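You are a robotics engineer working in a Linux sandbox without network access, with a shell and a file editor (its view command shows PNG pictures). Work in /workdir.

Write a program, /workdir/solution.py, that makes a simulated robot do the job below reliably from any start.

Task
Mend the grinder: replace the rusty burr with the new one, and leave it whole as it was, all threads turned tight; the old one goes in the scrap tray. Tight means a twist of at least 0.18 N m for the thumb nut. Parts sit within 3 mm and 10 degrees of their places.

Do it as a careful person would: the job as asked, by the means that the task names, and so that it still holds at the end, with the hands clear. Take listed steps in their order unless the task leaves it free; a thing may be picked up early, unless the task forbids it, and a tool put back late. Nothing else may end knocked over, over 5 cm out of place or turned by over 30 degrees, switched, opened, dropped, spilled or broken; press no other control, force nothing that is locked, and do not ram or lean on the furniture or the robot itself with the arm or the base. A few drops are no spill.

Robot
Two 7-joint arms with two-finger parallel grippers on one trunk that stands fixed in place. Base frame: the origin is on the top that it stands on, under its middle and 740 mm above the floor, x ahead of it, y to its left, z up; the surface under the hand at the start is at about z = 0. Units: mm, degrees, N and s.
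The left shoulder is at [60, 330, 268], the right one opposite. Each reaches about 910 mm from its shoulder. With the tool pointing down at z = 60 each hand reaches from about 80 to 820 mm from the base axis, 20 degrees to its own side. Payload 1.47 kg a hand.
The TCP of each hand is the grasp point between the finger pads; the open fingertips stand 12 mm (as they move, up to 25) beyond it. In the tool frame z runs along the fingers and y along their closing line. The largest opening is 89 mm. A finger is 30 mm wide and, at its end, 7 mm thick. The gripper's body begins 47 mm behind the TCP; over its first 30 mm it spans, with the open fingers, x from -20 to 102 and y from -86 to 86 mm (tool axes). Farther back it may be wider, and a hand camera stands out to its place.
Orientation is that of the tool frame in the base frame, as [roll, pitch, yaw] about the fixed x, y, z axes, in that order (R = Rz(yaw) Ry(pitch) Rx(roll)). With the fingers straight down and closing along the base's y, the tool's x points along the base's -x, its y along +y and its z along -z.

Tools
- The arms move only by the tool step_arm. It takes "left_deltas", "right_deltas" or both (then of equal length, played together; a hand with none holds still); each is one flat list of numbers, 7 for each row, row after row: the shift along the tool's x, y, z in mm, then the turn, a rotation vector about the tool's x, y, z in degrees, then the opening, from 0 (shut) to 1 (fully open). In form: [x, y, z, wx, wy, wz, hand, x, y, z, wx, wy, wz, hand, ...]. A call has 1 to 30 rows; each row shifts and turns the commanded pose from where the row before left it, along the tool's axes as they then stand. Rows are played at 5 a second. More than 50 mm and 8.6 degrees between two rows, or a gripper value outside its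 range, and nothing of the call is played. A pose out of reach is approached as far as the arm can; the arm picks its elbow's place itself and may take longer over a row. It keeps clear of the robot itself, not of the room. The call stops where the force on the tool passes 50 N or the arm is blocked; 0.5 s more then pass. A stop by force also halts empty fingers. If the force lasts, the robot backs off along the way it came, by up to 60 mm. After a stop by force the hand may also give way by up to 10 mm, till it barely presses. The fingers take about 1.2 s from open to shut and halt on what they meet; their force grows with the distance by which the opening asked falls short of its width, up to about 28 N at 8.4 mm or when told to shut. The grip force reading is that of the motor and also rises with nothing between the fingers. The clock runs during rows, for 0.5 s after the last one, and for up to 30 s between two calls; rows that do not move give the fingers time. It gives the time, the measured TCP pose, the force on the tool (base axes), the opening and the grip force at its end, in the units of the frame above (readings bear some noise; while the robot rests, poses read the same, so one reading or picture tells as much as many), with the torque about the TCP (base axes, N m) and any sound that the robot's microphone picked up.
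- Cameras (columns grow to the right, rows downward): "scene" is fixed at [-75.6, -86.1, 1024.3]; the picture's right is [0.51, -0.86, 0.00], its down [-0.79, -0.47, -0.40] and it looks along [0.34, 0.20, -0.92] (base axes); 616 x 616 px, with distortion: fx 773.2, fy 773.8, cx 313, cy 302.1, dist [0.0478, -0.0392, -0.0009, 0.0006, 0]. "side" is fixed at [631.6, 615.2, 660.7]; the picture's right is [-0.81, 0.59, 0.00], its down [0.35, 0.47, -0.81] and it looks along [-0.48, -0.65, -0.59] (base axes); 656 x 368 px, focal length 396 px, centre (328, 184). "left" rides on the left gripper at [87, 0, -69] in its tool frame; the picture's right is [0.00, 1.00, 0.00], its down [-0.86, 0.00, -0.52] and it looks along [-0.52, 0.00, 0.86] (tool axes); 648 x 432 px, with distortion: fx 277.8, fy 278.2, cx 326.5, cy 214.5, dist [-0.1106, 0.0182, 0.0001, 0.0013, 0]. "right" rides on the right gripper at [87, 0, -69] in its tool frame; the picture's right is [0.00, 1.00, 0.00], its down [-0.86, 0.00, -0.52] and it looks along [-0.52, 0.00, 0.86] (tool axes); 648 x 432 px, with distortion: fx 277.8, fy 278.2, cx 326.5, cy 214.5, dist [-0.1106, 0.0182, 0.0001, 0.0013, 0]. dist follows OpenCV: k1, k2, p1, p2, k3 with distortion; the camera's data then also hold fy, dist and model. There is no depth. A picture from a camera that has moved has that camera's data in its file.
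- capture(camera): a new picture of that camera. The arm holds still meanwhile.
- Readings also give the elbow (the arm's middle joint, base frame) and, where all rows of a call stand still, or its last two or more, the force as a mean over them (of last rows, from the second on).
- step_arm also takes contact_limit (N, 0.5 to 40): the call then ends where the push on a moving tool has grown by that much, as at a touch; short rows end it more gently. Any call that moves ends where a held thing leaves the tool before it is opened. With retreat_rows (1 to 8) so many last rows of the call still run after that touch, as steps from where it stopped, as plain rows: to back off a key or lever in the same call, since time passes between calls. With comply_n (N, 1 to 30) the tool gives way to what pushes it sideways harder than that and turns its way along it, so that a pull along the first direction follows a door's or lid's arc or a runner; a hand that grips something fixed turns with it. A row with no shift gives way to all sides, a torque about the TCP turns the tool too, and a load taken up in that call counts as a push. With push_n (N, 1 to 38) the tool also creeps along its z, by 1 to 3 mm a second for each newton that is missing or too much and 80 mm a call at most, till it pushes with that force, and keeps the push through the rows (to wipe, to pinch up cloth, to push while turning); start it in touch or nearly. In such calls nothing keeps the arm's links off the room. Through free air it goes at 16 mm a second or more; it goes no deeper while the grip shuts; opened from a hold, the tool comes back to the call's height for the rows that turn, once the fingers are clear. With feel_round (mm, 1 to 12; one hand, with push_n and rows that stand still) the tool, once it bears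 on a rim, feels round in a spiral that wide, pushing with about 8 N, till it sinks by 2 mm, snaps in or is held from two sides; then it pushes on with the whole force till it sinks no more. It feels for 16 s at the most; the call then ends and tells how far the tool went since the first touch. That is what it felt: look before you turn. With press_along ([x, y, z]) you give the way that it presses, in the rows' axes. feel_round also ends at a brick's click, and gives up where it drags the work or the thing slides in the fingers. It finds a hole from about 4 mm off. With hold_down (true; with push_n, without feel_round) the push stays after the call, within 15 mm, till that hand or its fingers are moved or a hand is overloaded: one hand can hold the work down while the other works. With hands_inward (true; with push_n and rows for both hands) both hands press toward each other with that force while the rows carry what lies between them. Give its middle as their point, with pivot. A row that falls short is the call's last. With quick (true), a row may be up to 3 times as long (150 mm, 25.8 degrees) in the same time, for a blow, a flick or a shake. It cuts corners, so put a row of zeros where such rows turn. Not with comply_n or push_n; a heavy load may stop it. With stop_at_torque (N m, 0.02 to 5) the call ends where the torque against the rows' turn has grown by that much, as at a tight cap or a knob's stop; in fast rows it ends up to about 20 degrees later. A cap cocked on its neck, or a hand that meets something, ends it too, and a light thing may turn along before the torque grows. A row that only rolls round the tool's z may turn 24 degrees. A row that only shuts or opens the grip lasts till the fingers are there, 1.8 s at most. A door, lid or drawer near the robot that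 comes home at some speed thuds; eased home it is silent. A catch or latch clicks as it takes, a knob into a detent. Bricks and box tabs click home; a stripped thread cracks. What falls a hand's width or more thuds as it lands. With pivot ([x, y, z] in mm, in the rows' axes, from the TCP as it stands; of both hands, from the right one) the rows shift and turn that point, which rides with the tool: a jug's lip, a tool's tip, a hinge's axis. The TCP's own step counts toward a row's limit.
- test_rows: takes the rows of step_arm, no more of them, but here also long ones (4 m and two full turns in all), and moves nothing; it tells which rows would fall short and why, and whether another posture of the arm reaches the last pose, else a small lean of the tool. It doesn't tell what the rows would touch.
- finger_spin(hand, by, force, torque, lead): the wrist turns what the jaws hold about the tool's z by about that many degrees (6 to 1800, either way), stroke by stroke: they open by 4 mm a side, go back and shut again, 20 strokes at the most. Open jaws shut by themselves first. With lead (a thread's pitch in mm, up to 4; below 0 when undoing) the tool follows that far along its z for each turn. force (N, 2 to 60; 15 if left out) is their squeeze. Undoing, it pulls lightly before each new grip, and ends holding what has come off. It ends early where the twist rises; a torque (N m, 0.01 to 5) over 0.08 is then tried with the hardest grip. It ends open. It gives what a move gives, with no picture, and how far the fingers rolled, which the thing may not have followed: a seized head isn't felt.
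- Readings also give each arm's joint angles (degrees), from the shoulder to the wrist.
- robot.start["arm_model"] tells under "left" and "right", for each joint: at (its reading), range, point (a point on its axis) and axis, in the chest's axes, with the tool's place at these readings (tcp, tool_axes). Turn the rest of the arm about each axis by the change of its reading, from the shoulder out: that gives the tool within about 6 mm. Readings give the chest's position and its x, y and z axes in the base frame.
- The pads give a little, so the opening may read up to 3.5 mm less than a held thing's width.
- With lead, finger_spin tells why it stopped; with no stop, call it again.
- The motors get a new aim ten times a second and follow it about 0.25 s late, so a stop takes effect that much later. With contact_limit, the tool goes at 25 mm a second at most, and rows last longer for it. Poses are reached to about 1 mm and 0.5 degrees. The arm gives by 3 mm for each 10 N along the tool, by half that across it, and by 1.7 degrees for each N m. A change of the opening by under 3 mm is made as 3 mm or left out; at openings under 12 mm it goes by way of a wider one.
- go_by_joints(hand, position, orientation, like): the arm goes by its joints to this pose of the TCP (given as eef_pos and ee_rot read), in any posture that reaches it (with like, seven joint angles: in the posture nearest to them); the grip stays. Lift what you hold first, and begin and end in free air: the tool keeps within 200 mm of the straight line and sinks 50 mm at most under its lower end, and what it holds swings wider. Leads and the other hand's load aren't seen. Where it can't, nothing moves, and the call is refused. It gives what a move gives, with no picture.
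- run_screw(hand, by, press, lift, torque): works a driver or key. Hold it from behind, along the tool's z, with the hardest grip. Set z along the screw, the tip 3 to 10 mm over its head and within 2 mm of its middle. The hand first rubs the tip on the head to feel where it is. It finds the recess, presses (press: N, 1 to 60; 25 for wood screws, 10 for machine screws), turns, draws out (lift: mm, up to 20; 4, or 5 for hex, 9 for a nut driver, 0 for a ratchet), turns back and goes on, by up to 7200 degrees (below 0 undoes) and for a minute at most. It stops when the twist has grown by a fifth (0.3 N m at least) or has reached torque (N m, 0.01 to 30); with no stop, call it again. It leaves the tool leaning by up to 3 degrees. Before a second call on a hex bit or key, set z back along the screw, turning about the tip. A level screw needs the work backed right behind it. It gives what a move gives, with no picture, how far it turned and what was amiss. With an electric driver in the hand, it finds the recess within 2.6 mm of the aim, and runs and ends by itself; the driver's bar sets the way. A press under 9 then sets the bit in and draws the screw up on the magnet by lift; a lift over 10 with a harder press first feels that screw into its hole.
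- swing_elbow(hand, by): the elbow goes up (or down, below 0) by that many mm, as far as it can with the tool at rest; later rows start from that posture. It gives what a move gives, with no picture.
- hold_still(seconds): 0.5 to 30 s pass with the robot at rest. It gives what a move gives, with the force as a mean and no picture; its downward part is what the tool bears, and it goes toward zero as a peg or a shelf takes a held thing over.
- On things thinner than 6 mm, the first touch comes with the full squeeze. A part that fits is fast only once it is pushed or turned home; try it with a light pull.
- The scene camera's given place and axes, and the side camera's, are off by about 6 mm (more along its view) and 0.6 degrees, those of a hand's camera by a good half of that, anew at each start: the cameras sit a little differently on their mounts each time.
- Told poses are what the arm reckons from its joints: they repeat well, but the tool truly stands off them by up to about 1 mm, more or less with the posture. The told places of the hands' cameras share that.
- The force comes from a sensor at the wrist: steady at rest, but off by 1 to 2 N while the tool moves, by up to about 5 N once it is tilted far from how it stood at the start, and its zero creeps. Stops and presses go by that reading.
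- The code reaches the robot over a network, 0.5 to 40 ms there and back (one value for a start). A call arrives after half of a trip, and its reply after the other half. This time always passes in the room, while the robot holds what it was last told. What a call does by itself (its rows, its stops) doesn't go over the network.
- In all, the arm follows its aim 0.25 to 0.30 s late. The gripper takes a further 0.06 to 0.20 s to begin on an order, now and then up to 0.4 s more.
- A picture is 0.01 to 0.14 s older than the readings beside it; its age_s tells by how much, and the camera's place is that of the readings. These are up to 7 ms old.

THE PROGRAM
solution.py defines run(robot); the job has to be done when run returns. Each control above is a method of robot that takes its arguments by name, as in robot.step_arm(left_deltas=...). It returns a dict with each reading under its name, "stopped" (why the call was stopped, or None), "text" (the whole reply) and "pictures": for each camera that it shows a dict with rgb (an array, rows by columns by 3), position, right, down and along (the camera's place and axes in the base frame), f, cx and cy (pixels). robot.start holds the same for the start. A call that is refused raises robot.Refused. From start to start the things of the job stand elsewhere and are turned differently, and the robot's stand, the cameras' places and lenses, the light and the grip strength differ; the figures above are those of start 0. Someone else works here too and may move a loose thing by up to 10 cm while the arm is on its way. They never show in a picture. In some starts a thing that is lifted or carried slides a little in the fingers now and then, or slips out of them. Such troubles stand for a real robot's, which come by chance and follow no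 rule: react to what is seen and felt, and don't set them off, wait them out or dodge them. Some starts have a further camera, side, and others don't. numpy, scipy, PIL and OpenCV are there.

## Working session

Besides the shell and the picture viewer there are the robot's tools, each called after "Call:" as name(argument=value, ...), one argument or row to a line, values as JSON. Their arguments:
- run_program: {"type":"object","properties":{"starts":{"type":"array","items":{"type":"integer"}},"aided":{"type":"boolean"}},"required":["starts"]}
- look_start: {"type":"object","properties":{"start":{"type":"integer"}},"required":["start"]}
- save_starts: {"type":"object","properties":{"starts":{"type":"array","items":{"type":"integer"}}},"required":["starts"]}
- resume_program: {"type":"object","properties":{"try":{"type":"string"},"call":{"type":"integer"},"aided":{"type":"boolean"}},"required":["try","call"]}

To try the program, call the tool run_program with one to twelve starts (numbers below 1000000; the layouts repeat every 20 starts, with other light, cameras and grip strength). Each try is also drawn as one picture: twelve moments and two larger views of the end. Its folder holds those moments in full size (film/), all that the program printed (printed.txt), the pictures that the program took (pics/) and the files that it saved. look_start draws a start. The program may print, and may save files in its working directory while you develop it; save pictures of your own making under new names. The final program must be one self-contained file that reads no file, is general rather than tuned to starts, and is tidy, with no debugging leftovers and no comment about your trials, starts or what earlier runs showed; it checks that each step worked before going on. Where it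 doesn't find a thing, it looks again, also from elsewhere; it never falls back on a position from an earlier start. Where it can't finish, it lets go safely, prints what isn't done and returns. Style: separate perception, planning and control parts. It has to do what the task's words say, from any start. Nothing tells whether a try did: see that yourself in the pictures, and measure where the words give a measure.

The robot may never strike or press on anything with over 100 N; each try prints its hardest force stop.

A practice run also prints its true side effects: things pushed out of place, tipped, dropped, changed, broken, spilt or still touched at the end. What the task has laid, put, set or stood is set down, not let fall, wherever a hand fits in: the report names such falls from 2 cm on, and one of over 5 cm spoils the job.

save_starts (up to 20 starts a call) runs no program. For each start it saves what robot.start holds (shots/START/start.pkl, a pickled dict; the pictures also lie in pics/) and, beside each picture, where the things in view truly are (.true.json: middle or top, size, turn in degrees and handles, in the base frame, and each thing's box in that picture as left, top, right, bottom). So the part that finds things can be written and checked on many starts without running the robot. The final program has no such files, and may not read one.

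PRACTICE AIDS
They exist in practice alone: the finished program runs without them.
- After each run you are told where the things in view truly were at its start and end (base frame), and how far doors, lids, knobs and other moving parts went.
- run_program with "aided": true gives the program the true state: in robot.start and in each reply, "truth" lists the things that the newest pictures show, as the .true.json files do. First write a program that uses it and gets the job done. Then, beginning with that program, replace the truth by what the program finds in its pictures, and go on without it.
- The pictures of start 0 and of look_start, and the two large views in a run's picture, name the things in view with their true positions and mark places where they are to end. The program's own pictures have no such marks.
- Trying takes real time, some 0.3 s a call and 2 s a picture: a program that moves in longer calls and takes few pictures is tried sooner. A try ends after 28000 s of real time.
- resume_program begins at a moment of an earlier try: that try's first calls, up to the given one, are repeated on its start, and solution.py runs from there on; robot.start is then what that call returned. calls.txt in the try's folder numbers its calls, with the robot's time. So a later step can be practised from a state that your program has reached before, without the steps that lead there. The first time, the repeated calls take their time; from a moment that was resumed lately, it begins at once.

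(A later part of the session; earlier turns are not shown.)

View /workdir/tmp/a.png

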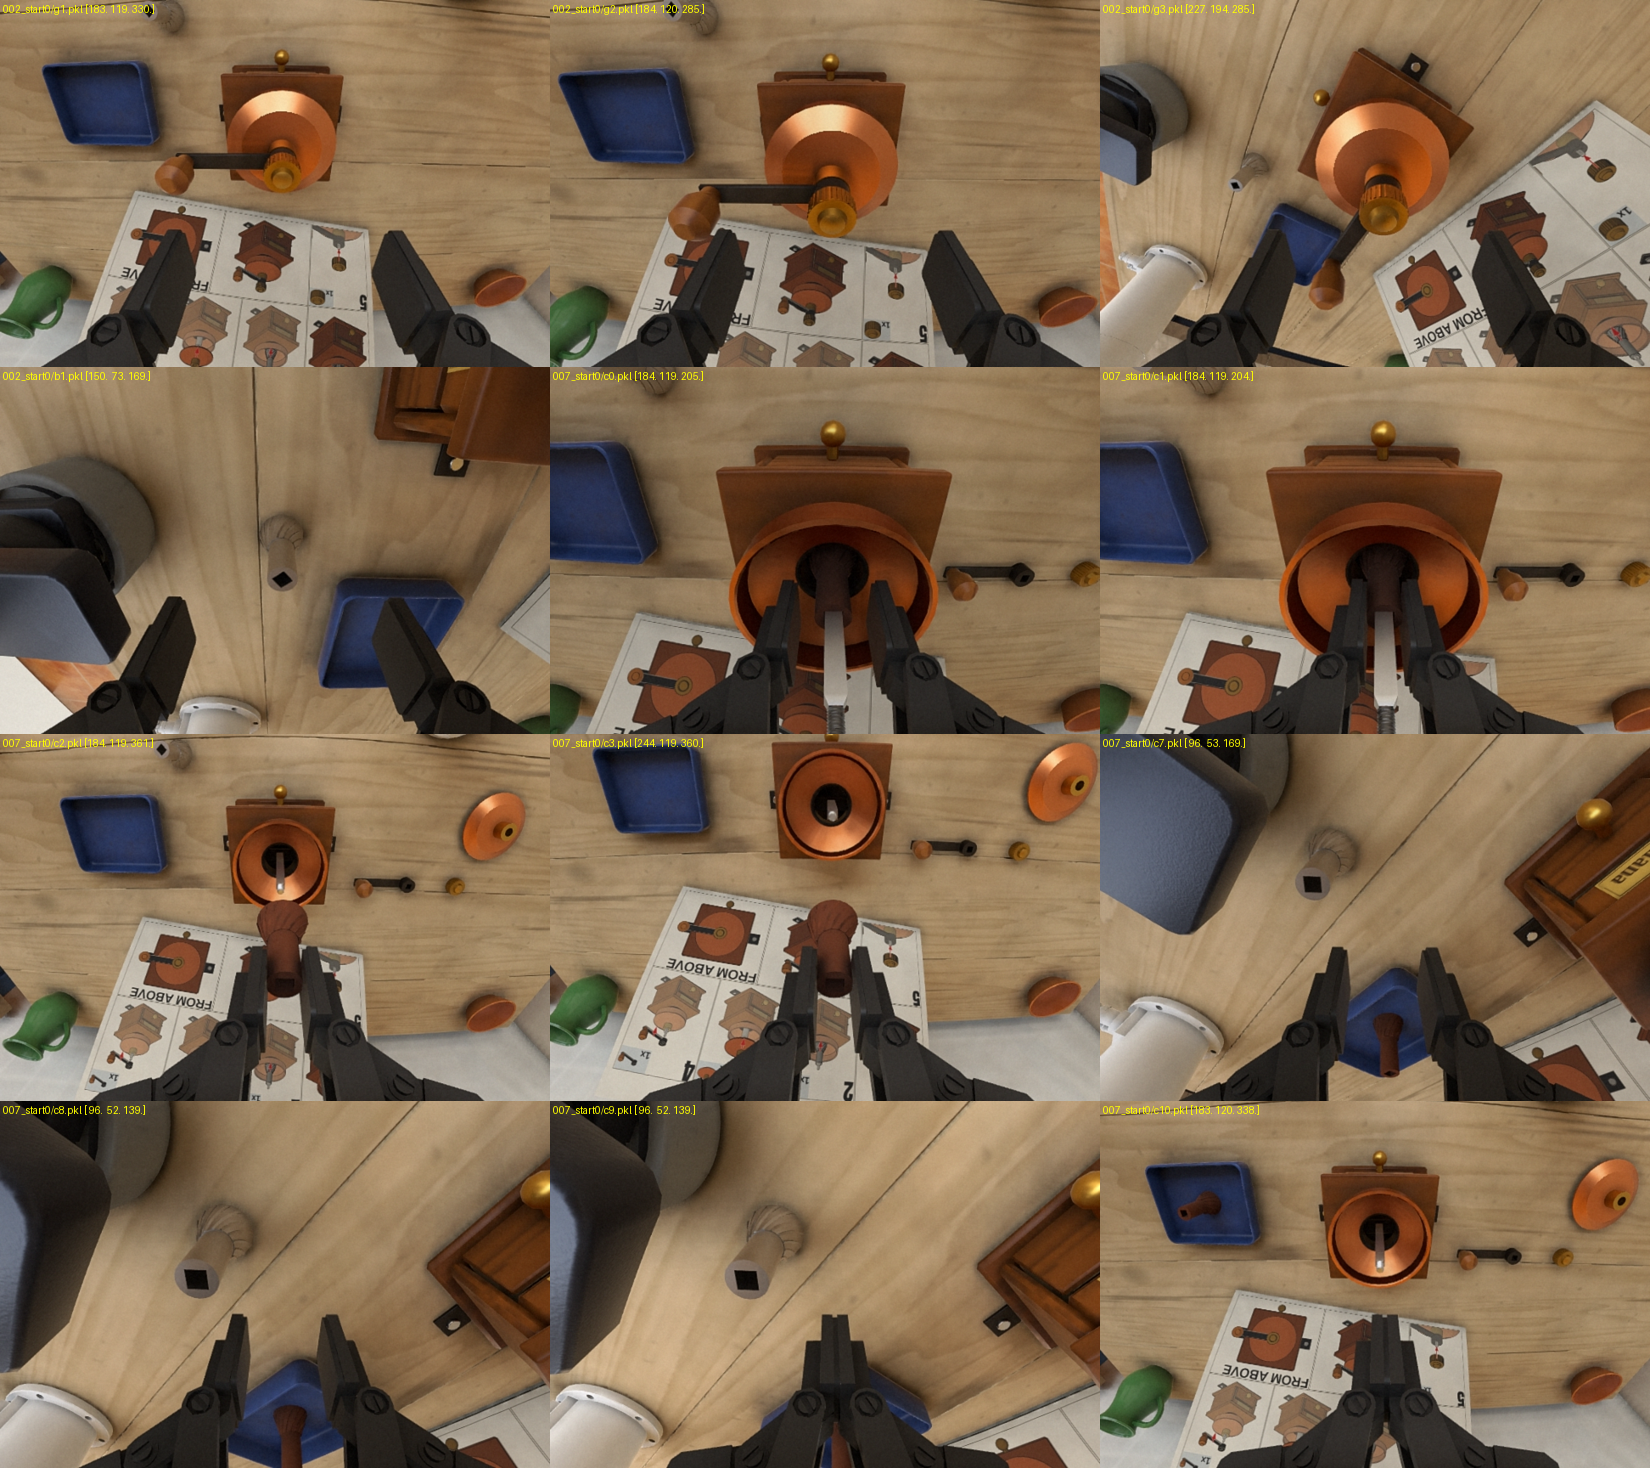

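View /workdir/tmp/b.png

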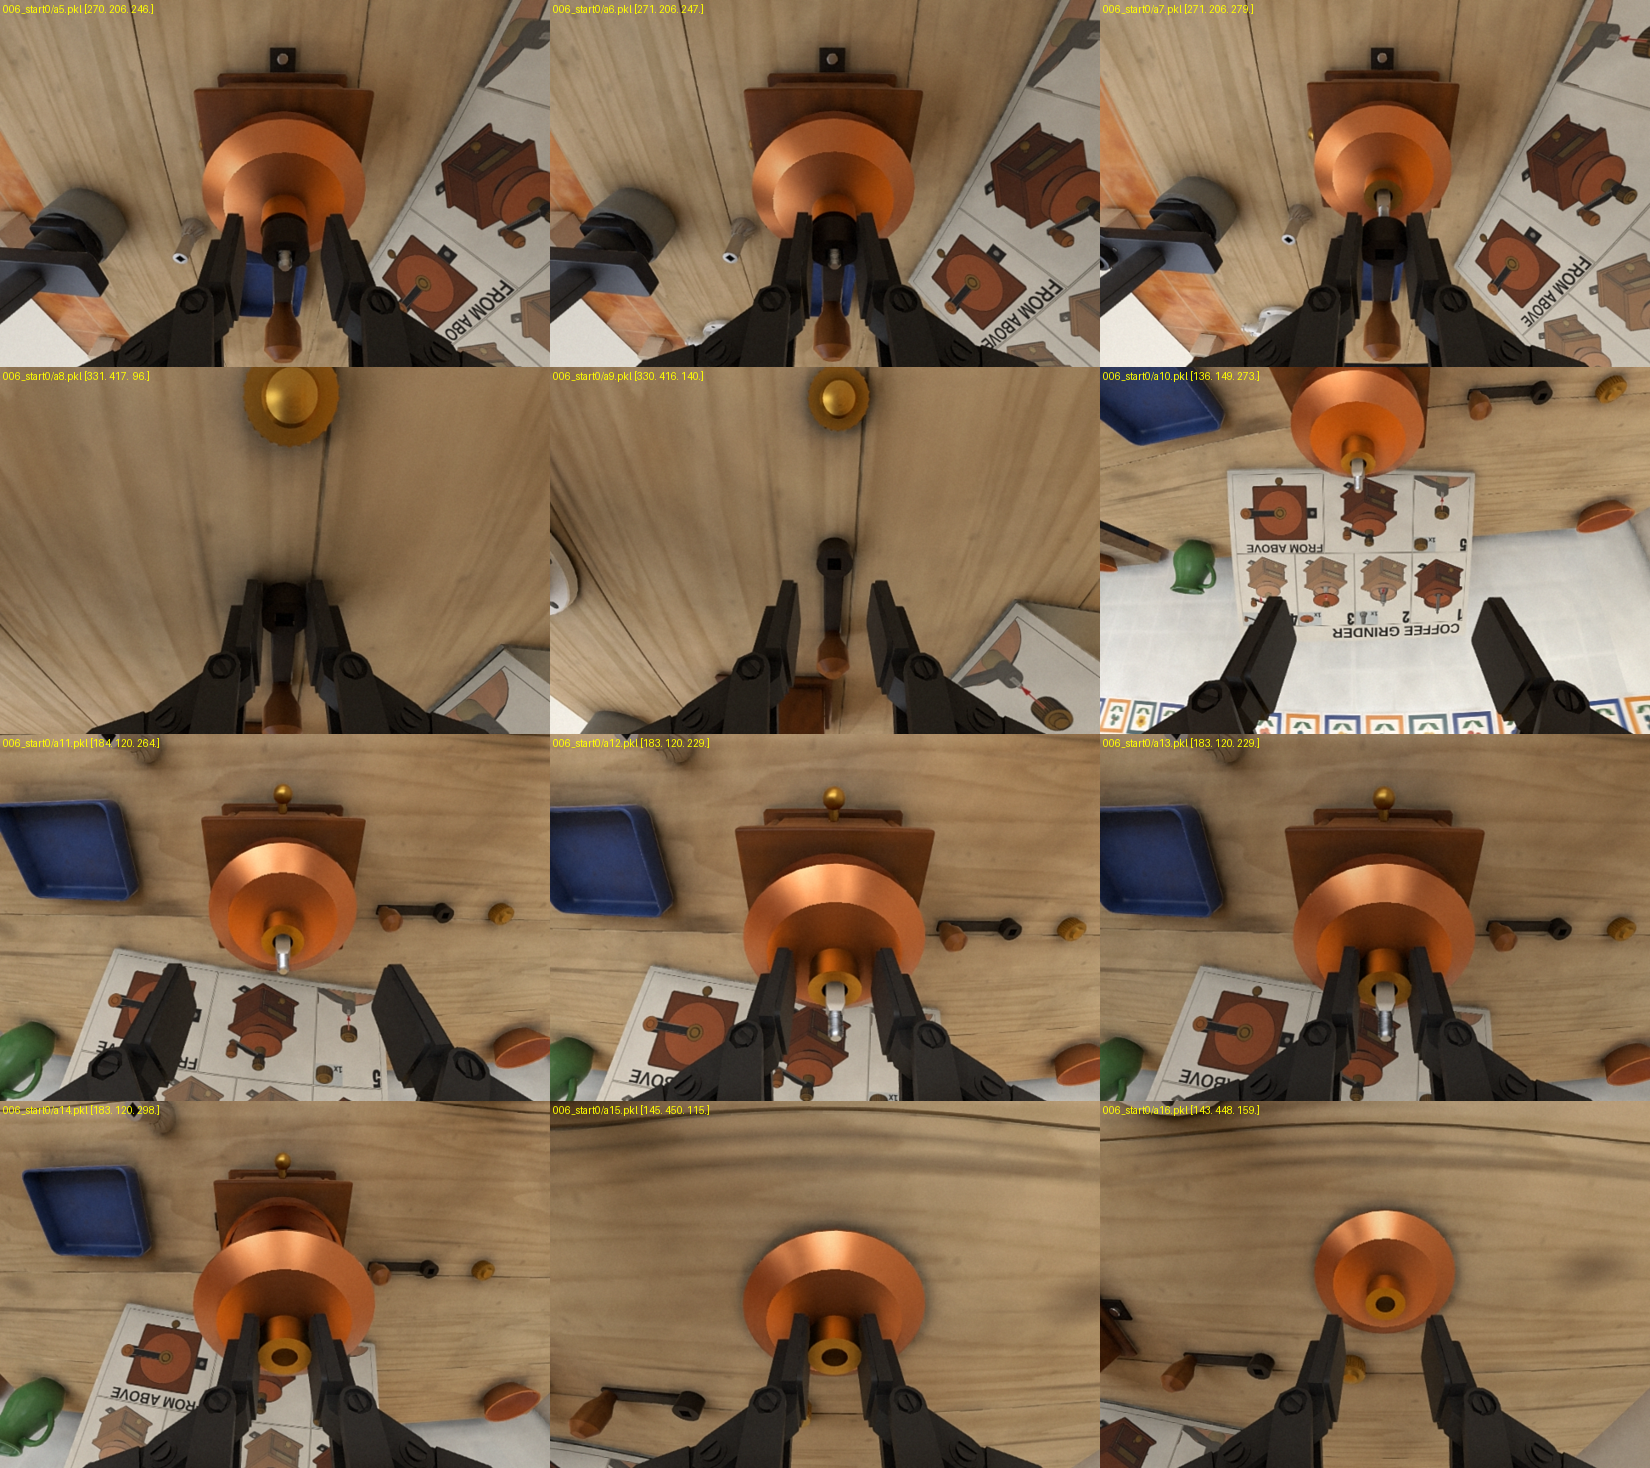

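```bash
cd /workdir; cat > dev/lay.py <<'E'
import json,glob,numpy as np,pickle
for s in range(20):
    T={}
    for f in glob.glob(f'shots/{s}/pics/*.true.json'):
        for t in json.load(open(f))['things']: T[t['name']]=t
    g=np.array(T['thumb nut']['centre'][:2]); b=np.array(T['new burr']['centre'][:2]); t=np.array(T['scrap tray']['top'][:2]); l=T['grinder leaflet']
    L=np.array([60,330]);R=np.array([60,-330]); n=np.linalg.norm
    st=pickle.load(open(f'shots/{s}/start.pkl','rb'))
    print(s,'g',g,'b',b,'t',t,int(T['scrap tray']['yaw']),'leaf',l['centre'][:2],l['yaw'],'| L',[int(n(x-L)) for x in(g,b,t)],'R',[int(n(x-R)) for x in(g,b,t)],'gb',int(n(g-b)), np.round(st['left_eef_pos']),np.round(st['right_eef_pos']), [k for k in T if k not in('thumb nut','new burr','scrap tray','grinder leaflet','hopper lid','grinder crank','grounds drawer')])
print(st['arm_model'])
E
python dev/lay.py
```

```text
0 g [270. 120.] b [150. -14.] t [ 251. -123.] 88 leaf [534.0, 61.0] -101.0 | L [296, 355, 491] R [496, 328, 281] gb 179 [363. 286. 367.] [382. -88. 465.] []
1 g [170. 120.] b [200. -36.] t [ 220. -190.] -90 leaf [488.0, 35.0] -100.0 | L [237, 391, 544] R [463, 325, 212] gb 158 [335. 203. 411.] [ 373. -120.  451.] []Traceback (most recent call last):
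  File "/workdir/dev/lay.py", line 6, in <module>
    g=np.array(T['thumb nut']['centre'][:2]); b=np.array(T['new burr']['centre'][:2]); t=np.array(T['scrap tray']['top'][:2]); l=T['grinder leaflet']
                                                                                                  ~~~~~~~~~~~~~~~^^^^^^^
KeyError: 'top'
```

```bash
cd /workdir; sed -i "s/T\[t\['name'\]\]=t/T.setdefault(t['name'],{}).update(t)/" dev/lay.py; python dev/lay.py
```

```text
0 g [270. 120.] b [150. -14.] t [ 251. -123.] 88 leaf [534.0, 61.0] -101.0 | L [296, 355, 491] R [496, 328, 281] gb 179 [363. 286. 367.] [382. -88. 465.] []
1 g [170. 120.] b [200. -36.] t [ 220. -190.] -90 leaf [488.0, 35.0] -100.0 | L [237, 391, 544] R [463, 325, 212] gb 158 [335. 203. 411.] [ 373. -120.  451.] []
2 g [220. 270.] b [ 87. 222.] t [270. -40.] -90 leaf [576.0, 212.0] -98.0 | L [170, 111, 425] R [620, 552, 358] gb 141 [436. 483. 400.] [316.  56. 430.] []
3 g [270. 120.] b [345.  -3.] t [209. -38.] 20 leaf [612.0, 162.0] -87.0 | L [296, 438, 397] R [496, 433, 327] gb 144 [327. 216. 366.] [385. -75. 407.] []
4 g [220. 170.] b [387.  89.] t [ 270. -140.] -90 leaf [570.0, 44.0] -93.0 | L [226, 406, 514] R [524, 531, 283] gb 185 [239. 688. 398.] [389. -46. 446.] []
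5 g [220. 270.] b [289. 107.] t [270. -40.] -90 leaf [498.0, 150.0] -96.0 | L [170, 319, 425] R [620, 493, 358] gb 177 [350. 461. 429.] [319.  35. 464.] []Traceback (most recent call last):
  File "/workdir/dev/lay.py", line 6, in <module>
    g=np.array(T['thumb nut']['centre'][:2]); b=np.array(T['new burr']['centre'][:2]); t=np.array(T['scrap tray']['top'][:2]); l=T['grinder leaflet']
                                                                                                                                 ~^^^^^^^^^^^^^^^^^^^
KeyError: 'grinder leaflet'
```

```bash
cd /workdir; sed -i "s/l=T\['grinder leaflet'\]/l=T.get('grinder leaflet',dict(centre=[0,0],yaw=0))/" dev/lay.py; python dev/lay.py
```

```text
0 g [270. 120.] b [150. -14.] t [ 251. -123.] 88 leaf [534.0, 61.0] -101.0 | L [296, 355, 491] R [496, 328, 281] gb 179 [363. 286. 367.] [382. -88. 465.] []
1 g [170. 120.] b [200. -36.] t [ 220. -190.] -90 leaf [488.0, 35.0] -100.0 | L [237, 391, 544] R [463, 325, 212] gb 158 [335. 203. 411.] [ 373. -120.  451.] []
2 g [220. 270.] b [ 87. 222.] t [270. -40.] -90 leaf [576.0, 212.0] -98.0 | L [170, 111, 425] R [620, 552, 358] gb 141 [436. 483. 400.] [316.  56. 430.] []
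3 g [270. 120.] b [345.  -3.] t [209. -38.] 20 leaf [612.0, 162.0] -87.0 | L [296, 438, 397] R [496, 433, 327] gb 144 [327. 216. 366.] [385. -75. 407.] []
4 g [220. 170.] b [387.  89.] t [ 270. -140.] -90 leaf [570.0, 44.0] -93.0 | L [226, 406, 514] R [524, 531, 283] gb 185 [239. 688. 398.] [389. -46. 446.] []
5 g [220. 270.] b [289. 107.] t [270. -40.] -90 leaf [498.0, 150.0] -96.0 | L [170, 319, 425] R [620, 493, 358] gb 177 [350. 461. 429.] [319.  35. 464.] []
6 g [270. 270.] b [362. 110.] t [320. -40.] -90 leaf [0, 0] 0 | L [218, 373, 452] R [635, 533, 389] gb 184 [315. 378. 436.] [ 434. -330.  357.] ['porch pitcher']
7 g [270.  70.] b [342. -24.] t [ 320. -240.] -90 leaf [541.0, 113.0] -100.0 | L [334, 452, 626] R [451, 416, 275] gb 118 [365. 142. 448.] [ 356. -163.  444.] []
8 g [220.  70.] b [328.  22.] t [ 270. -240.] -90 leaf [482.0, 28.0] -93.0 | L [305, 408, 607] R [430, 442, 228] gb 118 [362. 149. 425.] [ 372. -121.  380.] []
9 g [270. 120.] b [382. 133.] t [314. -73.] -26 leaf [569.0, 145.0] -77.0 | L [296, 377, 476] R [496, 563, 361] gb 112 [324. 220. 414.] [390. -33. 459.] []
10 g [270. 170.] b [240.  38.] t [ 320. -140.] -90 leaf [522.0, 264.0] -107.0 | L [264, 343, 537] R [542, 409, 322] gb 135 [353. 299. 417.] [392.  -0. 420.] []
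11 g [220. 170.] b [182.   9.] t [ 270. -140.] -90 leaf [489.0, 184.0] -91.0 | L [226, 343, 514] R [524, 360, 283] gb 165 [369. 380. 370.] [391.  -5. 395.] []
12 g [270.  70.] b [131. 136.] t [ 320. -240.] -90 leaf [601.0, 120.0] -102.0 | L [334, 206, 626] R [451, 471, 275] gb 153 [405. 225. 432.] [ 367. -138.  421.] []
13 g [220.  70.] b [335.  76.] t [ 270. -240.] -90 leaf [521.0, 17.0] -78.0 | L [305, 374, 607] R [430, 490, 228] gb 115 [368. 133. 379.] [ 363. -147.  475.] []
14 g [270. 120.] b [228. -32.] t [ 320. -190.] -90 leaf [529.0, 166.0] -78.0 | L [296, 399, 581] R [496, 342, 295] gb 157 [330. 211. 400.] [ 374. -114.  426.] []
15 g [270. 120.] b [152. -15.] t [ 320. -190.] -90 leaf [576.0, 102.0] -108.0 | L [296, 357, 581] R [496, 328, 295] gb 179 [382. 261. 422.] [457. -76. 451.] []
16 g [270. 120.] b [362. -42.] t [211. -43.] 61 leaf [583.0, 28.0] -106.0 | L [296, 479, 402] R [496, 417, 324] gb 186 [398. 237. 454.] [388. -53. 422.] []
17 g [270. 170.] b [246.  11.] t [ 320. -140.] -90 leaf [508.0, 306.0] -92.0 | L [264, 369, 537] R [542, 388, 322] gb 160 [285. 268. 448.] [320. -11. 475.] []
18 g [220. 120.] b [174. -20.] t [323. -83.] 63 leaf [572.0, 70.0] -87.0 | L [264, 368, 489] R [477, 330, 360] gb 147 [312. 236. 449.] [457. -75. 426.] []
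19 g [220. 120.] b [105. -11.] t [ 259. -122.] -21 leaf [507.0, 255.0] -110.0 | L [264, 343, 493] R [477, 322, 287] gb 174 [298. 254. 394.] [387. -58. 422.] []
{'left': {'at': [73.12, -52.21, -27.4, 123.06, -22.09, 104.71, -130.39], 'range': [[-175.0, 175.0], [-116.0, 118.0], [-175.0, 175.0], [-3.0, 181.0], [-175.0, 175.0], [-95.0, 178.0], [-175.0, 175.0]], 'point': [[60.0, 330.0, 0.0], [60.0, 330.0, 0.0], [-7.2, 551.6, 179.6], [24.2, 531.3, 216.4], [249.2, 311.7, 372.8], [249.2, 311.7, 372.8], [298.4, 253.8, 275.8]], 'axis': [[0.0, 0.0, -1.0], [0.9569, 0.2904, 0.0], [0.2295, -0.7563, -0.6127], [0.7677, 0.5276, -0.3637], [-0.6266, 0.7368, -0.2539], [0.7617, 0.6479, 0.0001], [0.0001, -0.0002, 1.0]], 'slides': [False, False, False, False, False, False, False], 'tcp': [298.4, 253.8, 126.0], 'tool_axes': [[-1.0, 0.0001, 0.0001], [0.0001, 1.0, 0.0002], [-0.0001, 0.0002, -1.0]]}, 'right': {'at': [35.13, -7.41, 4.14, 93.04, 0.55, 94.4, -140.69], 'range': [[-175.0, 175.0], [-116.0, 118.0], [-175.0, 175.0], [-3.0, 181.0], [-175.0, 175.0], [-95.0, 178.0], [-175.0, 175.0]], 'point': [[60.0, -330.0, 0.0], [60.0, -330.0, 0.0], [29.1, -351.7, 290.6], [69.4, -318.8, 297.3], [328.8, -105.7, 400.6], [328.8, -105.7, 400.6], [387.5, -57.7, 303.5]], 'axis': [[0.0, 0.0, 1.0], [-0.5754, 0.8179, 0.0], [-0.1055, -0.0742, 0.9917], [-0.6324, 0.7746, -0.0093], [0.7719, 0.6312, 0.0758], [-0.633, 0.7741, 0.0002], [-0.0008, -0.0004, -1.0]], 'slides': [False, False, False, False, False, False, False], 'tcp': [387.4, -57.7, 153.7], 'tool_axes': [[-1.0, 0.0007, 0.0008], [0.0007, 1.0, -0.0004], [-0.0008, -0.0004, -1.0]]}}
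```

```bash
cd /workdir; cat > dev/a1.py <<'E'
import math, pickle
import numpy as np
from scipy.spatial.transform import Rotation as Rot
DOWN = np.diag([-1.0, 1.0, -1.0])
def wrap(a, period=360.0): return (a + period/2) % period - period/2
def about(axis, deg): return Rot.from_euler(axis, deg, degrees=True).as_matrix()
def down(yaw): return about('z', yaw) @ DOWN
def yaw_of(R): return math.degrees(math.atan2(-R[0,1], R[1,1]))
def unit(deg): return np.array([math.cos(math.radians(deg)), math.sin(math.radians(deg))])
norm=np.linalg.norm
class Fail(Exception): pass
class Hand:
    def __init__(s, robot, side):
        s.r, s.side = robot, side
        s.shoulder = np.array(robot.start['arm_model'][side]['point'][0][:2])
        s.note(robot.start); s.aim, s.aimR = s.p.copy(), s.R.copy(); s.opening = 1.; s.n=0
    def note(s, rep):
        s.rep = rep
        s.p = np.array(rep[s.side+'_eef_pos'], float)
        s.R = Rot.from_euler('xyz', rep[s.side+'_ee_rot'], degrees=True).as_matrix()
        s.width = rep[s.side+'_grip_width']; s.F=np.array(rep[s.side+'_wrist_force']); s.T=np.array(rep[s.side+'_ft_torque']); s.J=rep[s.side+'_joint angles']
        return rep
    def bearing(s, p): return math.degrees(math.atan2(p[1]-s.shoulder[1], p[0]-s.shoulder[0]))
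    def radius(s, p): return norm(np.array(p[:2])-s.shoulder)
    def twist(s, p, yaw): return wrap(yaw - s.bearing(p) - 180)
    def yaw_for(s, p, twist): return wrap(twist + s.bearing(p) + 180)
    def rows(s, path):
        p, R = s.aim, s.aimR; out=[]
        for q, Q in path:
            out+=[*(R.T@(q-p)), *np.degrees(Rot.from_matrix(R.T@Q).as_rotvec()), s.opening]; p, R = q, Q
        return [round(float(v),4) for v in out]
    def follow(s, path, **kw):
        for i in range(0, len(path), 30):
            part = path[i:i+30]; a0, R0 = s.aim, s.aimR
            rep = s.note(s.r.step_arm(**{s.side+'_deltas': s.rows(part)}, **kw))
            s.aim, s.aimR = part[-1]
            if rep['stopped'] or norm(s.p-s.aim)>4 or 'push_n' in kw or 'out of reach' in rep['text']:
                s.aim, s.aimR = s.p.copy(), s.R.copy()
                if 'as was asked' not in (rep['stopped'] or '') and 'sank' not in (rep['stopped'] or ''): print('SHORT', np.round(s.p,1), np.round(part[-1][0],1), [l[:200] for l in rep['text'].split('\n') if not l.startswith(('left_','right_','chest','t:','left j','right j'))])
                return False
        return True
    def line(s, p, R=None, step=45., turn=8., **kw):
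        p=np.array(p,float); R = s.aimR if R is None else R
        rv = Rot.from_matrix(s.aimR.T@R).as_rotvec()
        n = max(1, math.ceil(norm(p-s.aim)/step), math.ceil(np.degrees(norm(rv))/turn))
        return s.follow([(s.aim+(p-s.aim)*k/n, s.aimR@Rot.from_rotvec(rv*k/n).as_matrix()) for k in range(1,n+1)], **kw)
    def z(s, z, **kw): return s.line([*s.aim[:2], z], **kw)
    def route(s,p,yaw):
        p=np.array(p,float); t0=s.twist(s.aim, yaw_of(s.aimR)); t1=s.twist(p,yaw)
        dy = t1-t0 + wrap(s.bearing(p)-s.bearing(s.aim))
        n = max(1, math.ceil(norm(p-s.aim)/42), math.ceil(abs(dy)/8)); y0=yaw_of(s.aimR); path=[]
        rmin=min(240,s.radius(p),s.radius(s.aim))
        for k in range(1,n+1):
            q=s.aim+(p-s.aim)*k/n
            if s.radius(q)<rmin: q[:2]=s.shoulder+unit(s.bearing(q))*rmin
            path.append((q,down(y0+dy*k/n)))
        return path
    def travel(s, p, yaw):
        if not s.follow(s.route(p,yaw)): raise Fail('travel')
    def roll(s, deg, rise=0., per=24., **kw):
        n=math.ceil(abs(deg)/per-1e-6)
        return s.follow([(s.aim+[0,0,rise*k/n], s.aimR@about('z',deg*k/n)) for k in range(1,n+1)], **kw)
    def grip(s, mm):
        s.opening = min(1., mm/88.7); s.follow([(s.aim, s.aimR)]); return s.width
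    def show(s, tag=''):
        print(tag, 't%.0f'%s.rep['t'], np.round(s.p,1), 'yaw %.1f'%yaw_of(s.R), 'F', s.F, 'Tz', s.T[2], 'w', s.width)
    def snap(s, name, cam=None):
        rep = s.r.capture(camera=cam or s.side); rep['hand']=(s.side, s.p, s.R, s.width); rep['all']=dict(TR); s.n+=1
        upd(rep); rep['all']=dict(TR)
        pickle.dump(rep, open('%02d_%s.pkl'%(s.n,name),'wb')); return rep
TR={}
def upd(rep):
    for t in rep.get('truth') or []: TR[t['name']]={**TR.get(t['name'],{}),**t}
P={'nut':dict(n='thumb nut',w=27,r=14,h=20,g=27,seat=164),'crank':dict(n='grinder crank',w=22,r=11,h=40,g=27,seat=150),
   'lid':dict(n='hopper lid',w=25,r=50,h=36,g=46,seat=114),'old':dict(n='rusty burr',w=17,r=17,h=56,g=68,seat=66),'new':dict(n='new burr',w=17,r=17,h=56,g=68,seat=66)}
def pose(k):
    t=TR[P[k]['n']]; c=np.array(t['centre'][:2],float)
    if k=='crank': c=c-41*unit(t['yaw'])
    return c,t['yaw'],t['foot_top_z'][0],t['tilt']
def run(robot):
    try: job(robot)
    except Fail as e: print('FAILED',e)
def job(robot):
    upd(robot.start)
    H=Hand(robot,'right'); O=Hand(robot,'left')
    O.travel([*(O.shoulder+380*unit(25)),430],O.yaw_for(O.shoulder+380*unit(25),0))
    G=pose('nut')[0]; 
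    H.snap('scene','scene')
    H.travel([280,-120,400],H.yaw_for([280,-120],0)); H.snap('survey')
    H.travel([*G,400],H.yaw_for(G,-135)); H.snap('survey')
    for tw in (-135,-45,45,135):
        H.line([*G,240]); H.roll(H.twist(G,yaw_of(H.aimR))-tw) if tw!=-135 else 0; H.snap('cal')
    placed={}
    def boxes(skip=None):
        B=[(G,0,62,80,86),(G,0,50,50,175)]
        t=TR['scrap tray']; B.append((np.array(t['top'][:2]),t['yaw'],70,55,28))
        if 'grinder leaflet' in TR: l=TR['grinder leaflet']; B.append((np.array(l['centre'][:2]),l['yaw'],210,97,120))
        B.append((np.array([0,0]),0,62,52,130)); B.append((O.shoulder,0,70,70,400))
        for k in P:
            if k!=skip and P[k]['n'] in TR:
                c,y,f,_=pose(k)
                if k=='crank': B.append((c+41*unit(y),y,52,13,f+40))
                else: B.append((c,y,P[k]['r'],P[k]['r'],f+P[k]['h']))
        return B
    def dist(pts,B):
        best=1e9
        for c,y,a,b,h in B:
            d=pts[:,:2]-c; u=np.abs(d@unit(y))-a; v=np.abs(d@unit(y+90))-b
            best=min(best,np.sqrt(np.maximum(u,0)**2+np.maximum(v,0)**2+np.maximum(pts[:,2]-h,0)**2).min())
        return best
    HP=np.array([(x,y,z) for x in(-15,15) for y in(-35,35) for z in (25,0)]+[(x,y,-47) for x in(-20,20) for y in(-75,-40,0,40,75)]+[(x,y,-47) for x in(60,102) for y in(-22,22)],float)
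    def clear(p,yaw,skip): return dist(np.array(p)+HP@down(yaw).T,boxes(skip))
    def best_yaw(p,opts,skip,cur=None):
        cur=H.twist(H.aim,yaw_of(H.aimR))
        o=[y for y in opts if abs(H.twist(p,y))<155]
        return max(o,key=lambda y:min(clear(p,y,skip),35)-abs(H.twist(p,y)-cur)/60)
    def spot(k,yawoff=0):
        best=None; B=[(c,y,a,b,400) for c,y,a,b,h in boxes(k)]
        for x in range(130,460,15):
            for y in range(-400,450,15):
                c=np.array([x,y],float)
                if not 260<H.radius(c)<690: continue
                for yaw in range(-180,180,45):
                    if abs(H.twist(c,yaw))>140: continue
                    if k=='crank': pts=np.array([[*(c+a*unit(yaw+yawoff)),0] for a in(0,40,80)]); d=dist(pts,B)-14
                    else: d=dist(np.array([[*c,0]]),B)-P[k]['r']
                    cost=norm(c-G)+10*max(0,45-d)
                    if best and cost>best[0]: continue
                    cost+=10*max(0,30-clear([*c,P[k]['g']],yaw,k))+abs(H.twist(c,yaw)-H.twist(H.aim,yaw_of(H.aimR)))/6
                    if not best or cost<best[0]: best=(cost,c,yaw)
        return best[1],best[2]
    def inhand(k,tag):
        upd(H.rep); c,y,f,tilt=pose(k); d=H.R.T@(np.array([*c,f])-H.p)
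        print(' ',tag,k,'t%.0f'%H.rep['t'],'w',H.width,'in hand',np.round(d,1),'dyaw %.0f'%wrap(y-yaw_of(H.R)),'tilt',tilt)
    def held(k):
        if H.width<P[k]['w']-5 :
            robot.hold_still(seconds=2); H.snap('lost'); H.snap('lost','scene'); print('LOST',k,'hand at',np.round(H.p),TR[P[k]['n']]); raise Fail('lost')
    def tr(k,p,yaw):
        try: H.travel(p,yaw)
        finally: held(k)
    def setdown(k,c,yaw,floor=0):
        g=P[k]['g']; tr(k,[*c,H.aim[2]],yaw); H.z(floor+g+22); held(k); inhand(k,'low')
        H.z(floor+g-6,step=2.5,contact_limit=3); held(k); H.grip(P[k]['w']+18); H.z(floor+g+45); H.snap('set_'+k); H.z(270)
    def lift(k):
        H.z(200+P[k]['g'],step=15); held(k); H.snap('lift_'+k); inhand(k,'lifted')
    # nut off
    H.grip(42); H.roll(H.twist(G,yaw_of(H.aimR))+150); zz=191
    if not H.z(zz,step=10,contact_limit=8): raise Fail('nut approach')
    for i in range(12):
        H.grip(0); 
        if i<2: H.show('grip')
        H.roll(-300,rise=0.83); zz+=0.83; F0=H.F[2]
        if i<2: H.show('turned')
        H.z(zz+3); 
        if H.F[2]-F0>-3 and H.z(zz+8,step=2.5,contact_limit=4): break
        H.line([*G,zz],down(H.yaw_for(G,150))); H.grip(38); H.roll(300)
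    print('nut off after',i+1,'strokes',zz)
    lift('nut'); setdown('nut',*spot('nut'))
    def take(k,opts):
        z=P[k]['seat']+P[k]['g']; yaw=best_yaw([*G,z],opts,k); H.grip(P[k]['w']+18); H.travel([*G,270],yaw); H.snap('see_'+k); H.z(z+35)
        if not H.z(z,step=6,contact_limit=8): raise Fail('approach')
        H.grip(0); H.show('grip '+k); lift(k); return yaw
    y=take('crank',[90,-90]); setdown('crank',*spot('crank',-90-y))
    take('lid',[0,90,180,-90]); setdown('lid',*spot('lid'))
    take('old',[0,90,180,-90]); t=TR['scrap tray']; c=np.array(t['top'][:2])
    if H.radius(c)<245: c=H.shoulder+unit(H.bearing(c))*min(245,H.radius(c)+22)
    setdown('old',c,best_yaw([*c,72],range(0,360,30),'old'),4)
    def pick(k):
        g=P[k]['g']; H.grip(P[k]['w']+24)
        for i in range(4):
            c,y,f,_=pose(k); opts={'nut':range(0,360,30),'crank':[y,y+180]}.get(k,[y+90*j for j in range(4)])
            if k=='crank': opts=[o for o in opts if abs(H.twist(G,o-y-90))<158]
            yaw=best_yaw([*c,g],opts,k)
            H.travel([*c,270],yaw); H.snap('far_'+k); c2=pose(k)[0]
            if norm(c2-c)<3:
                if not H.z(g+45): raise Fail('hover')
                H.snap('hover_'+k); c2=pose(k)[0]
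                if norm(c2-c)<3: break
                H.z(270)
            print('MOVED',k,c,c2,'hand z',H.p[2])
        if not H.z(g,step=6,contact_limit=8): raise Fail('approach')
        H.grip(0); held(k); inhand(k,'gripped'); H.z(g+30,step=15); held(k); H.snap('picked_'+k); H.z(200+g); held(k); return yaw-y
    def fit(k,yaws):
        g=P[k]['g']; yaw=best_yaw([*G,P[k]['seat']+g],yaws,k); tr(k,[*G,200+g],yaw); H.snap('over_'+k); inhand(k,'over')
        H.z(186+g); held(k)
    def push(k):
        g=P[k]['g']; H.z(P[k]['seat']+g-5,step=4,contact_limit=5); H.show('in '+k); upd(H.rep); print('  ',pose(k))
        if abs(pose(k)[2]-P[k]['seat'])>2.5: H.snap('stuck'); raise Fail('stuck')
        H.grip(P[k]['w']+16); H.z(250); H.snap('fitted_'+k); H.z(270)
    d=pick('new'); fit('new',[d+90*j for j in range(4)]); push('new')
    d=pick('lid'); fit('lid',[d+90*j for j in range(4)]); push('lid')
    d=pick('crank'); fit('crank',[d-90]); push('crank')
    pick('nut'); fit('nut',[H.yaw_for(G,150)]); H.z(205)
    H.follow([(H.aim,H.aimR)]*2,push_n=6,feel_round=5); H.show('felt'); upd(H.rep); print(pose('nut'))
    H.line([*G,H.p[2]-0.3],down(H.yaw_for(G,150)))
    for i in range(12):
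        if i: H.grip(38); H.roll(-H.twist(G,yaw_of(H.aimR))*-1-150); H.grip(0)
        ok=H.roll(300,rise=-0.83,stop_at_torque=0.07); upd(H.rep); print(i,ok,np.round(H.p,1),'yaw %.0f'%yaw_of(H.R),H.F,H.T[2],pose('nut')[1:3])
        if not ok: break
    H.grip(38); H.roll(H.twist(G,yaw_of(H.aimR))-100); T0=H.T[2]; H.grip(0); out=[]
    for i in range(25):
        H.roll(3); upd(H.rep); out.append((round(H.T[2]-T0,2),pose('nut')[1]))
        if abs(H.T[2]-T0)>0.33: break
    print(out)
    H.grip(42); H.z(250); H.snap('done'); H.z(330)
E
cp dev/a1.py solution.py
```

```text
(no output)
```

Call:
run_program(
  starts=[0],
  aided=true,
)

```text
start 0: the program ran to its end; ended at 230 s after 154 calls; force stops 0; side effects: wm lid is still touched; picture: runs/014_start0/film.png
truly, at the start (base frame, mm): new burr middle [150.0, -14.0, 28.0], turned 39.0 degrees; hopper lid middle [270.0, 120.0, 132.0], turned -90.0 degrees; grinder crank middle [270.0, 79.0, 170.0], turned -90.0 degrees; thumb nut middle [270.0, 120.0, 174.0], turned -90.0 degrees; scrap tray top [251.0, -123.0, 4.0], turned 88.0 degrees; grounds drawer middle [255.0, 120.0, 24.0], slid to 0.0 (shut 0.0, open 60.0); grinder leaflet middle [534.0, 61.0, 133.0], turned -101.0 degrees
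truly, at the end (base frame, mm): new burr middle [270.0, 120.0, 94.0], turned 0.0 degrees; hopper lid middle [270.0, 121.0, 160.0], turned -180.0 degrees; grinder crank middle [337.0, 276.0, 20.0], turned -45.0 degrees; thumb nut middle [144.0, 125.0, 10.0], turned 120.0 degrees; rusty burr middle [251.0, -124.0, 32.0], turned -120.0 degrees; scrap tray top [251.0, -123.0, 4.0], turned 88.0 degrees; grounds drawer middle [255.0, 120.0, 24.0], slid to 0.0 (shut 0.0, open 60.0); grinder leaflet middle [534.0, 61.0, 133.0], turned -101.0 degrees; scrap tray middle [251.0, -123.0, 14.0], turned 88.0 degrees
truly, parts that move: grounds drawer slides from 0 (shut) to 60 (open) mm: 0 at the start, 0 to 0 on the way, 0 at the end
grip t30 [270.7 120.6 190.3] yaw 94.9 F [0.  1.  0.1] Tz -0.04 w 27.6
turned t33 [270.8 119.9 191.1] yaw 35.1 F [ 0.1 -2.1 -0.2] Tz -0.03 w 27.2
grip t41 [270.6 120.4 192.2] yaw 94.9 F [ 1.6  0.  -0.2] Tz -0.03 w 28.9
turned t44 [270.9 120.3 193.1] yaw 35.1 F [-0.9  0.2 -0.1] Tz 0.02 w 28.9
nut off after 8 strokes 197.6400000000001
SHORT [270.8 120.5 231.1] [270. 120. 227.] []
  lifted nut t110 w 28.9 in hand [ 0.9 -0.  30.1] dyaw 120 tilt 0
  low nut t114 w 28.9 in hand [ 1.  -1.1 29.7] dyaw 120 tilt 0
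grip crank t128 [270.2 118.7 177.4] yaw -90.2 F [ 1.8 -0.8  0.1] Tz -0.01 w 22.0
  lifted crank t129 w 22.0 in hand [ 0.  -0.3 37.7] dyaw 0 tilt 7
  low crank t133 w 22.0 in hand [ 1.4 -1.5 37. ] dyaw 0 tilt 7
SHORT [310.8 300.7 259.3] [310.1 304.4 270. ] ['right hand out of reach, approached as far as the arm can: row 5 (row 5: the arm is stretched; short by 11.0 mm and 0.0 degrees)']
grip lid t149 [269.8 119.9 159.8] yaw -90.0 F [1.  0.6 0.3] Tz -0.02 w 24.9
  lifted lid t151 w 24.9 in hand [ 0.3 -0.8 45.6] dyaw -0 tilt 0
  low lid t157 w 24.9 in hand [-0.5  0.6 45.8] dyaw 0 tilt 0
grip old t172 [269.8 120.1 133.5] yaw 179.9 F [-0.5  1.2  0.2] Tz -0.01 w 17.3
  lifted old t175 w 17.3 in hand [-0.1  0.  67.3] dyaw 90 tilt 0
  low old t178 w 17.3 in hand [-0.   0.7 67.3] dyaw 90 tilt 0
  gripped new t194 w 17.3 in hand [-0.4  0.8 68.7] dyaw -90 tilt 0
  over new t198 w 17.3 in hand [ 0.3  1.  69.1] dyaw -90 tilt 0
in new t208 [270.6 120.5 134.6] yaw 90.2 F [-0.2 -0.6  0.4] Tz 0.0 w 17.3
   (array([270., 120.]), 0.0, 66.0, 0)
  gripped lid t220 w 24.9 in hand [-1.7  0.7 45.7] dyaw 90 tilt 0
  over lid t226 w 24.9 in hand [-2.1  0.8 46.6] dyaw 90 tilt 0
in lid t230 [270.7 118.9 188.6] yaw 89.8 F [ 1.1 -1.8 -0.3] Tz -0.02 w 24.9
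   (array([270., 121.]), -180.0, 142.0, 0)
FAILED stuck
```

```bash
cd /workdir; sed -n 1,45p runs/014_start0/calls.txt | cut -c1-220
```

```text
1 5.9 s step_arm
2 5.9 s capture
3 10.1 s step_arm
4 10.1 s capture
5 13.7 s step_arm
6 13.7 s capture
7 15.0 s step_arm
8 15.1 s capture
9 15.8 s step_arm
10 17.2 s step_arm
11 17.2 s capture
12 17.9 s step_arm
13 19.3 s step_arm
14 19.3 s capture
15 20.1 s step_arm
16 21.4 s step_arm
17 21.4 s capture
18 23.0 s step_arm
19 26.0 s step_arm
20 28.5 s step_arm
21 29.8 s step_arm
22 33.0 s step_arm
23 33.7 s step_arm
24 34.5 s step_arm
25 36.5 s step_arm
26 39.6 s step_arm
27 40.8 s step_arm
28 43.9 s step_arm
29 44.6 s step_arm
30 45.4 s step_arm
31 46.5 s step_arm
32 49.7 s step_arm
33 51.0 s step_arm
34 54.2 s step_arm
35 55.0 s step_arm
36 55.7 s step_arm
37 57.1 s step_arm
38 60.2 s step_arm
39 61.6 s step_arm
40 64.7 s step_arm
41 65.5 s step_arm
42 66.2 s step_arm
43 67.8 s step_arm
44 70.9 s step_arm
45 72.1 s step_arm
```

```bash
cd /workdir; python - <<'E'
s=open('dev/a1.py').read()
head=s[:s.index('def run(robot):')]
open('dev/h1.py','w').write(head)
E
cat > dev/e13.py <<'E'
def run(robot):
    H=Hand(robot,'right'); O=Hand(robot,'left'); G=np.array([270.,120.])
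    O.travel([*(O.shoulder+380*unit(25)),430],O.yaw_for(O.shoulder+380*unit(25),0))
    def e(tag): print(tag,'aim',np.round(H.aim,1),'err',np.round(H.p-H.aim,1),'F',H.F,'w',H.width,H.rep['stopped'], [l[:150] for l in H.rep['text'].split('\n') if not l.startswith(('left_','right_','chest','t:','left j','right j'))])
    H.travel([*G,400],H.yaw_for(G,-150)); e('travel'); H.grip(42); e('grip')
    H.z(240); e('down'); H.z(191,step=10,contact_limit=8); e('down')
    H.grip(0); e('shut'); H.roll(-300,rise=0.83); e('roll'); H.z(H.aim[2]+3); e('pull'); H.z(H.aim[2]-3); e('back'); H.grip(38); e('open'); H.roll(300); e('rollback')
    H.grip(0); e('shut'); H.roll(-300,rise=0.83); e('roll'); z=H.aim[2]; H.z(z+3); e('pull'); H.z(z+8,step=2.5,contact_limit=4); e('pull2'); H.z(z); e('back'); H.grip(38); e('open')
    for d in ([2,0],[0,2],[-2,0],[0,-2]):
        H.line([*(G+d),z]); e('off'); H.grip(0); e('  shut'); H.grip(38); e('  open')
    H.z(260); 
    for d in ([.3,0],[.6,0],[.9,0],[1.2,0],[.9,0],[.6,0],[.3,0],[0,0],[0,.4],[0,.8],[0,1.2],[0,.8],[0,.4],[0,0]):
        H.line([*(G+d),260]); e('small')
    for z in (250,240,230,220,230,240): H.z(z,step=4); e('z')
E
cat dev/h1.py dev/e13.py > solution.py
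```

```text
(no output)
```

Call:
run_program(
  starts=[0],
  aided=true,
)

```text
start 0: the program ran to its end; ended at 69 s after 51 calls; force stops 0; side effects: none; picture: runs/015_start0/film.png
truly, at the start (base frame, mm): new burr middle [150.0, -14.0, 28.0], turned 39.0 degrees; hopper lid middle [270.0, 120.0, 132.0], turned -90.0 degrees; grinder crank middle [270.0, 79.0, 170.0], turned -90.0 degrees; thumb nut middle [270.0, 120.0, 174.0], turned -90.0 degrees; scrap tray top [251.0, -123.0, 4.0], turned 88.0 degrees; grounds drawer middle [255.0, 120.0, 24.0], slid to 0.0 (shut 0.0, open 60.0); grinder leaflet middle [534.0, 61.0, 133.0], turned -101.0 degrees
truly, at the end (base frame, mm): new burr middle [150.0, -14.0, 28.0], turned 39.0 degrees; hopper lid middle [270.0, 120.0, 132.0], turned -90.0 degrees; grinder crank middle [271.0, 78.0, 168.0], turned -89.0 degrees; thumb nut middle [270.0, 120.0, 176.0], turned 156.0 degrees; scrap tray top [251.0, -123.0, 4.0], turned 88.0 degrees; grounds drawer middle [255.0, 120.0, 24.0], slid to 0.0 (shut 0.0, open 60.0); grinder leaflet middle [534.0, 61.0, 133.0], turned -101.0 degrees; scrap tray middle [251.0, -123.0, 14.0], turned 88.0 degrees
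truly, parts that move: grounds drawer slides from 0 (shut) to 60 (open) mm: 0 at the start, 0 to 0 on the way, 0 at the end
[]
  open aim [272.  120.  192.7] err [ 0.5  0.2 -0.1] F [ 0.1 -0.1 -0.2] w 38.0 None []
off aim [270.  122.  192.7] err [-0.1  0.5 -0.3] F [ 0.1 -0.5 -0.1] w 38.0 None []
  shut aim [270.  122.  192.7] err [ 1.3 -1.  -0.2] F [ 1.9 -4.1  1. ] w 28.9 None []
  open aim [270.  122.  192.7] err [ 1.3 -0.9 -0.2] F [ 0.3 -0.4 -0.1] w 38.0 None []
off aim [268.  120.  192.7] err [-0.1  0.  -0.4] F [ 0.1 -0.2 -0.1] w 38.0 None []
  shut aim [268.  120.  192.7] err [ 0.5 -0.8 -0.1] F [ 1.1 -2.7  0.9] w 28.9 None []
  open aim [268.  120.  192.7] err [-0.3  0.9  0. ] F [ 0.1 -0.2 -0.1] w 38.0 None []
off aim [270.  118.  192.7] err [ 0.3  0.5 -0.4] F [ 0.2 -0.2  0. ] w 38.0 None []
  shut aim [270.  118.  192.7] err [-0.6  1.4  0. ] F [-0.4  2.3 -0.1] w 28.9 None []
  open aim [270.  118.  192.7] err [-0.3  0.5 -0.1] F [ 0.2 -0.2  0. ] w 38.0 None []
small aim [270.3 120.  260. ] err [-0.2  0.5  0.1] F [ 0.1 -0.3  0. ] w 38.0 None []
small aim [270.6 120.  260. ] err [-0.5  0.4 -0.2] F [ 0.  -0.3 -0.1] w 38.0 None []
small aim [270.9 120.  260. ] err [-0.8  0.4 -0.1] F [ 0.2 -0.3 -0.1] w 38.0 None []
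small aim [271.2 120.  260. ] err [ 0.   1.3 -0.1] F [ 0.2 -0.5 -0.1] w 38.0 None []
small aim [270.9 120.  260. ] err [ 0.2  1.3 -0.2] F [ 0.2 -0.4 -0.1] w 38.0 None []
small aim [270.6 120.  260. ] err [-0.6  0.6 -0.2] F [ 0.2 -0.4  0. ] w 38.0 None []
small aim [270.3 120.  260. ] err [-0.3  0.7 -0.1] F [ 0.1 -0.4 -0.1] w 38.0 None []
small aim [270. 120. 260.] err [ 0.   0.7 -0.1] F [ 0.1 -0.3  0.1] w 38.0 None []
small aim [270.  120.4 260. ] err [-0.4  1.1 -0.1] F [ 0.1 -0.5  0.1] w 38.0 None []
small aim [270.  120.8 260. ] err [-0.4  0.6 -0.1] F [ 0.1 -0.4  0.1] w 38.0 None []
small aim [270.  121.2 260. ] err [-0.4  0.2 -0.1] F [ 0.1 -0.4  0.1] w 38.0 None []
small aim [270.  120.8 260. ] err [-0.4  0.6 -0.1] F [ 0.1 -0.4  0.1] w 38.0 None []
small aim [270.  120.4 260. ] err [-0.4  1.  -0.1] F [ 0.1 -0.4  0. ] w 38.0 None []
small aim [270. 120. 260.] err [ 0.3  0.5 -0.3] F [ 0.  -0.5  0. ] w 38.0 None []
z aim [270. 120. 250.] err [-0.5  0.4  0.1] F [ 0.1 -0.3  0.1] w 38.0 None []
z aim [270. 120. 240.] err [-0.7  0.6  0.1] F [ 0.2 -0.3 -0.1] w 38.0 None []
z aim [270. 120. 230.] err [-0.3  0.7  0.5] F [ 0.  -0.3  0. ] w 38.0 None []
z aim [270. 120. 220.] err [0.  0.5 0.9] F [ 0.1 -0.2  0.1] w 38.0 None []
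z aim [270. 120. 230.] err [0.  0.6 0.7] F [ 0.  -0.4 -0.3] w 38.0 None []
z aim [270. 120. 240.] err [-0.4  0.4  0.8] F [ 0.  -0.3  0. ] w 38.0 None []
```

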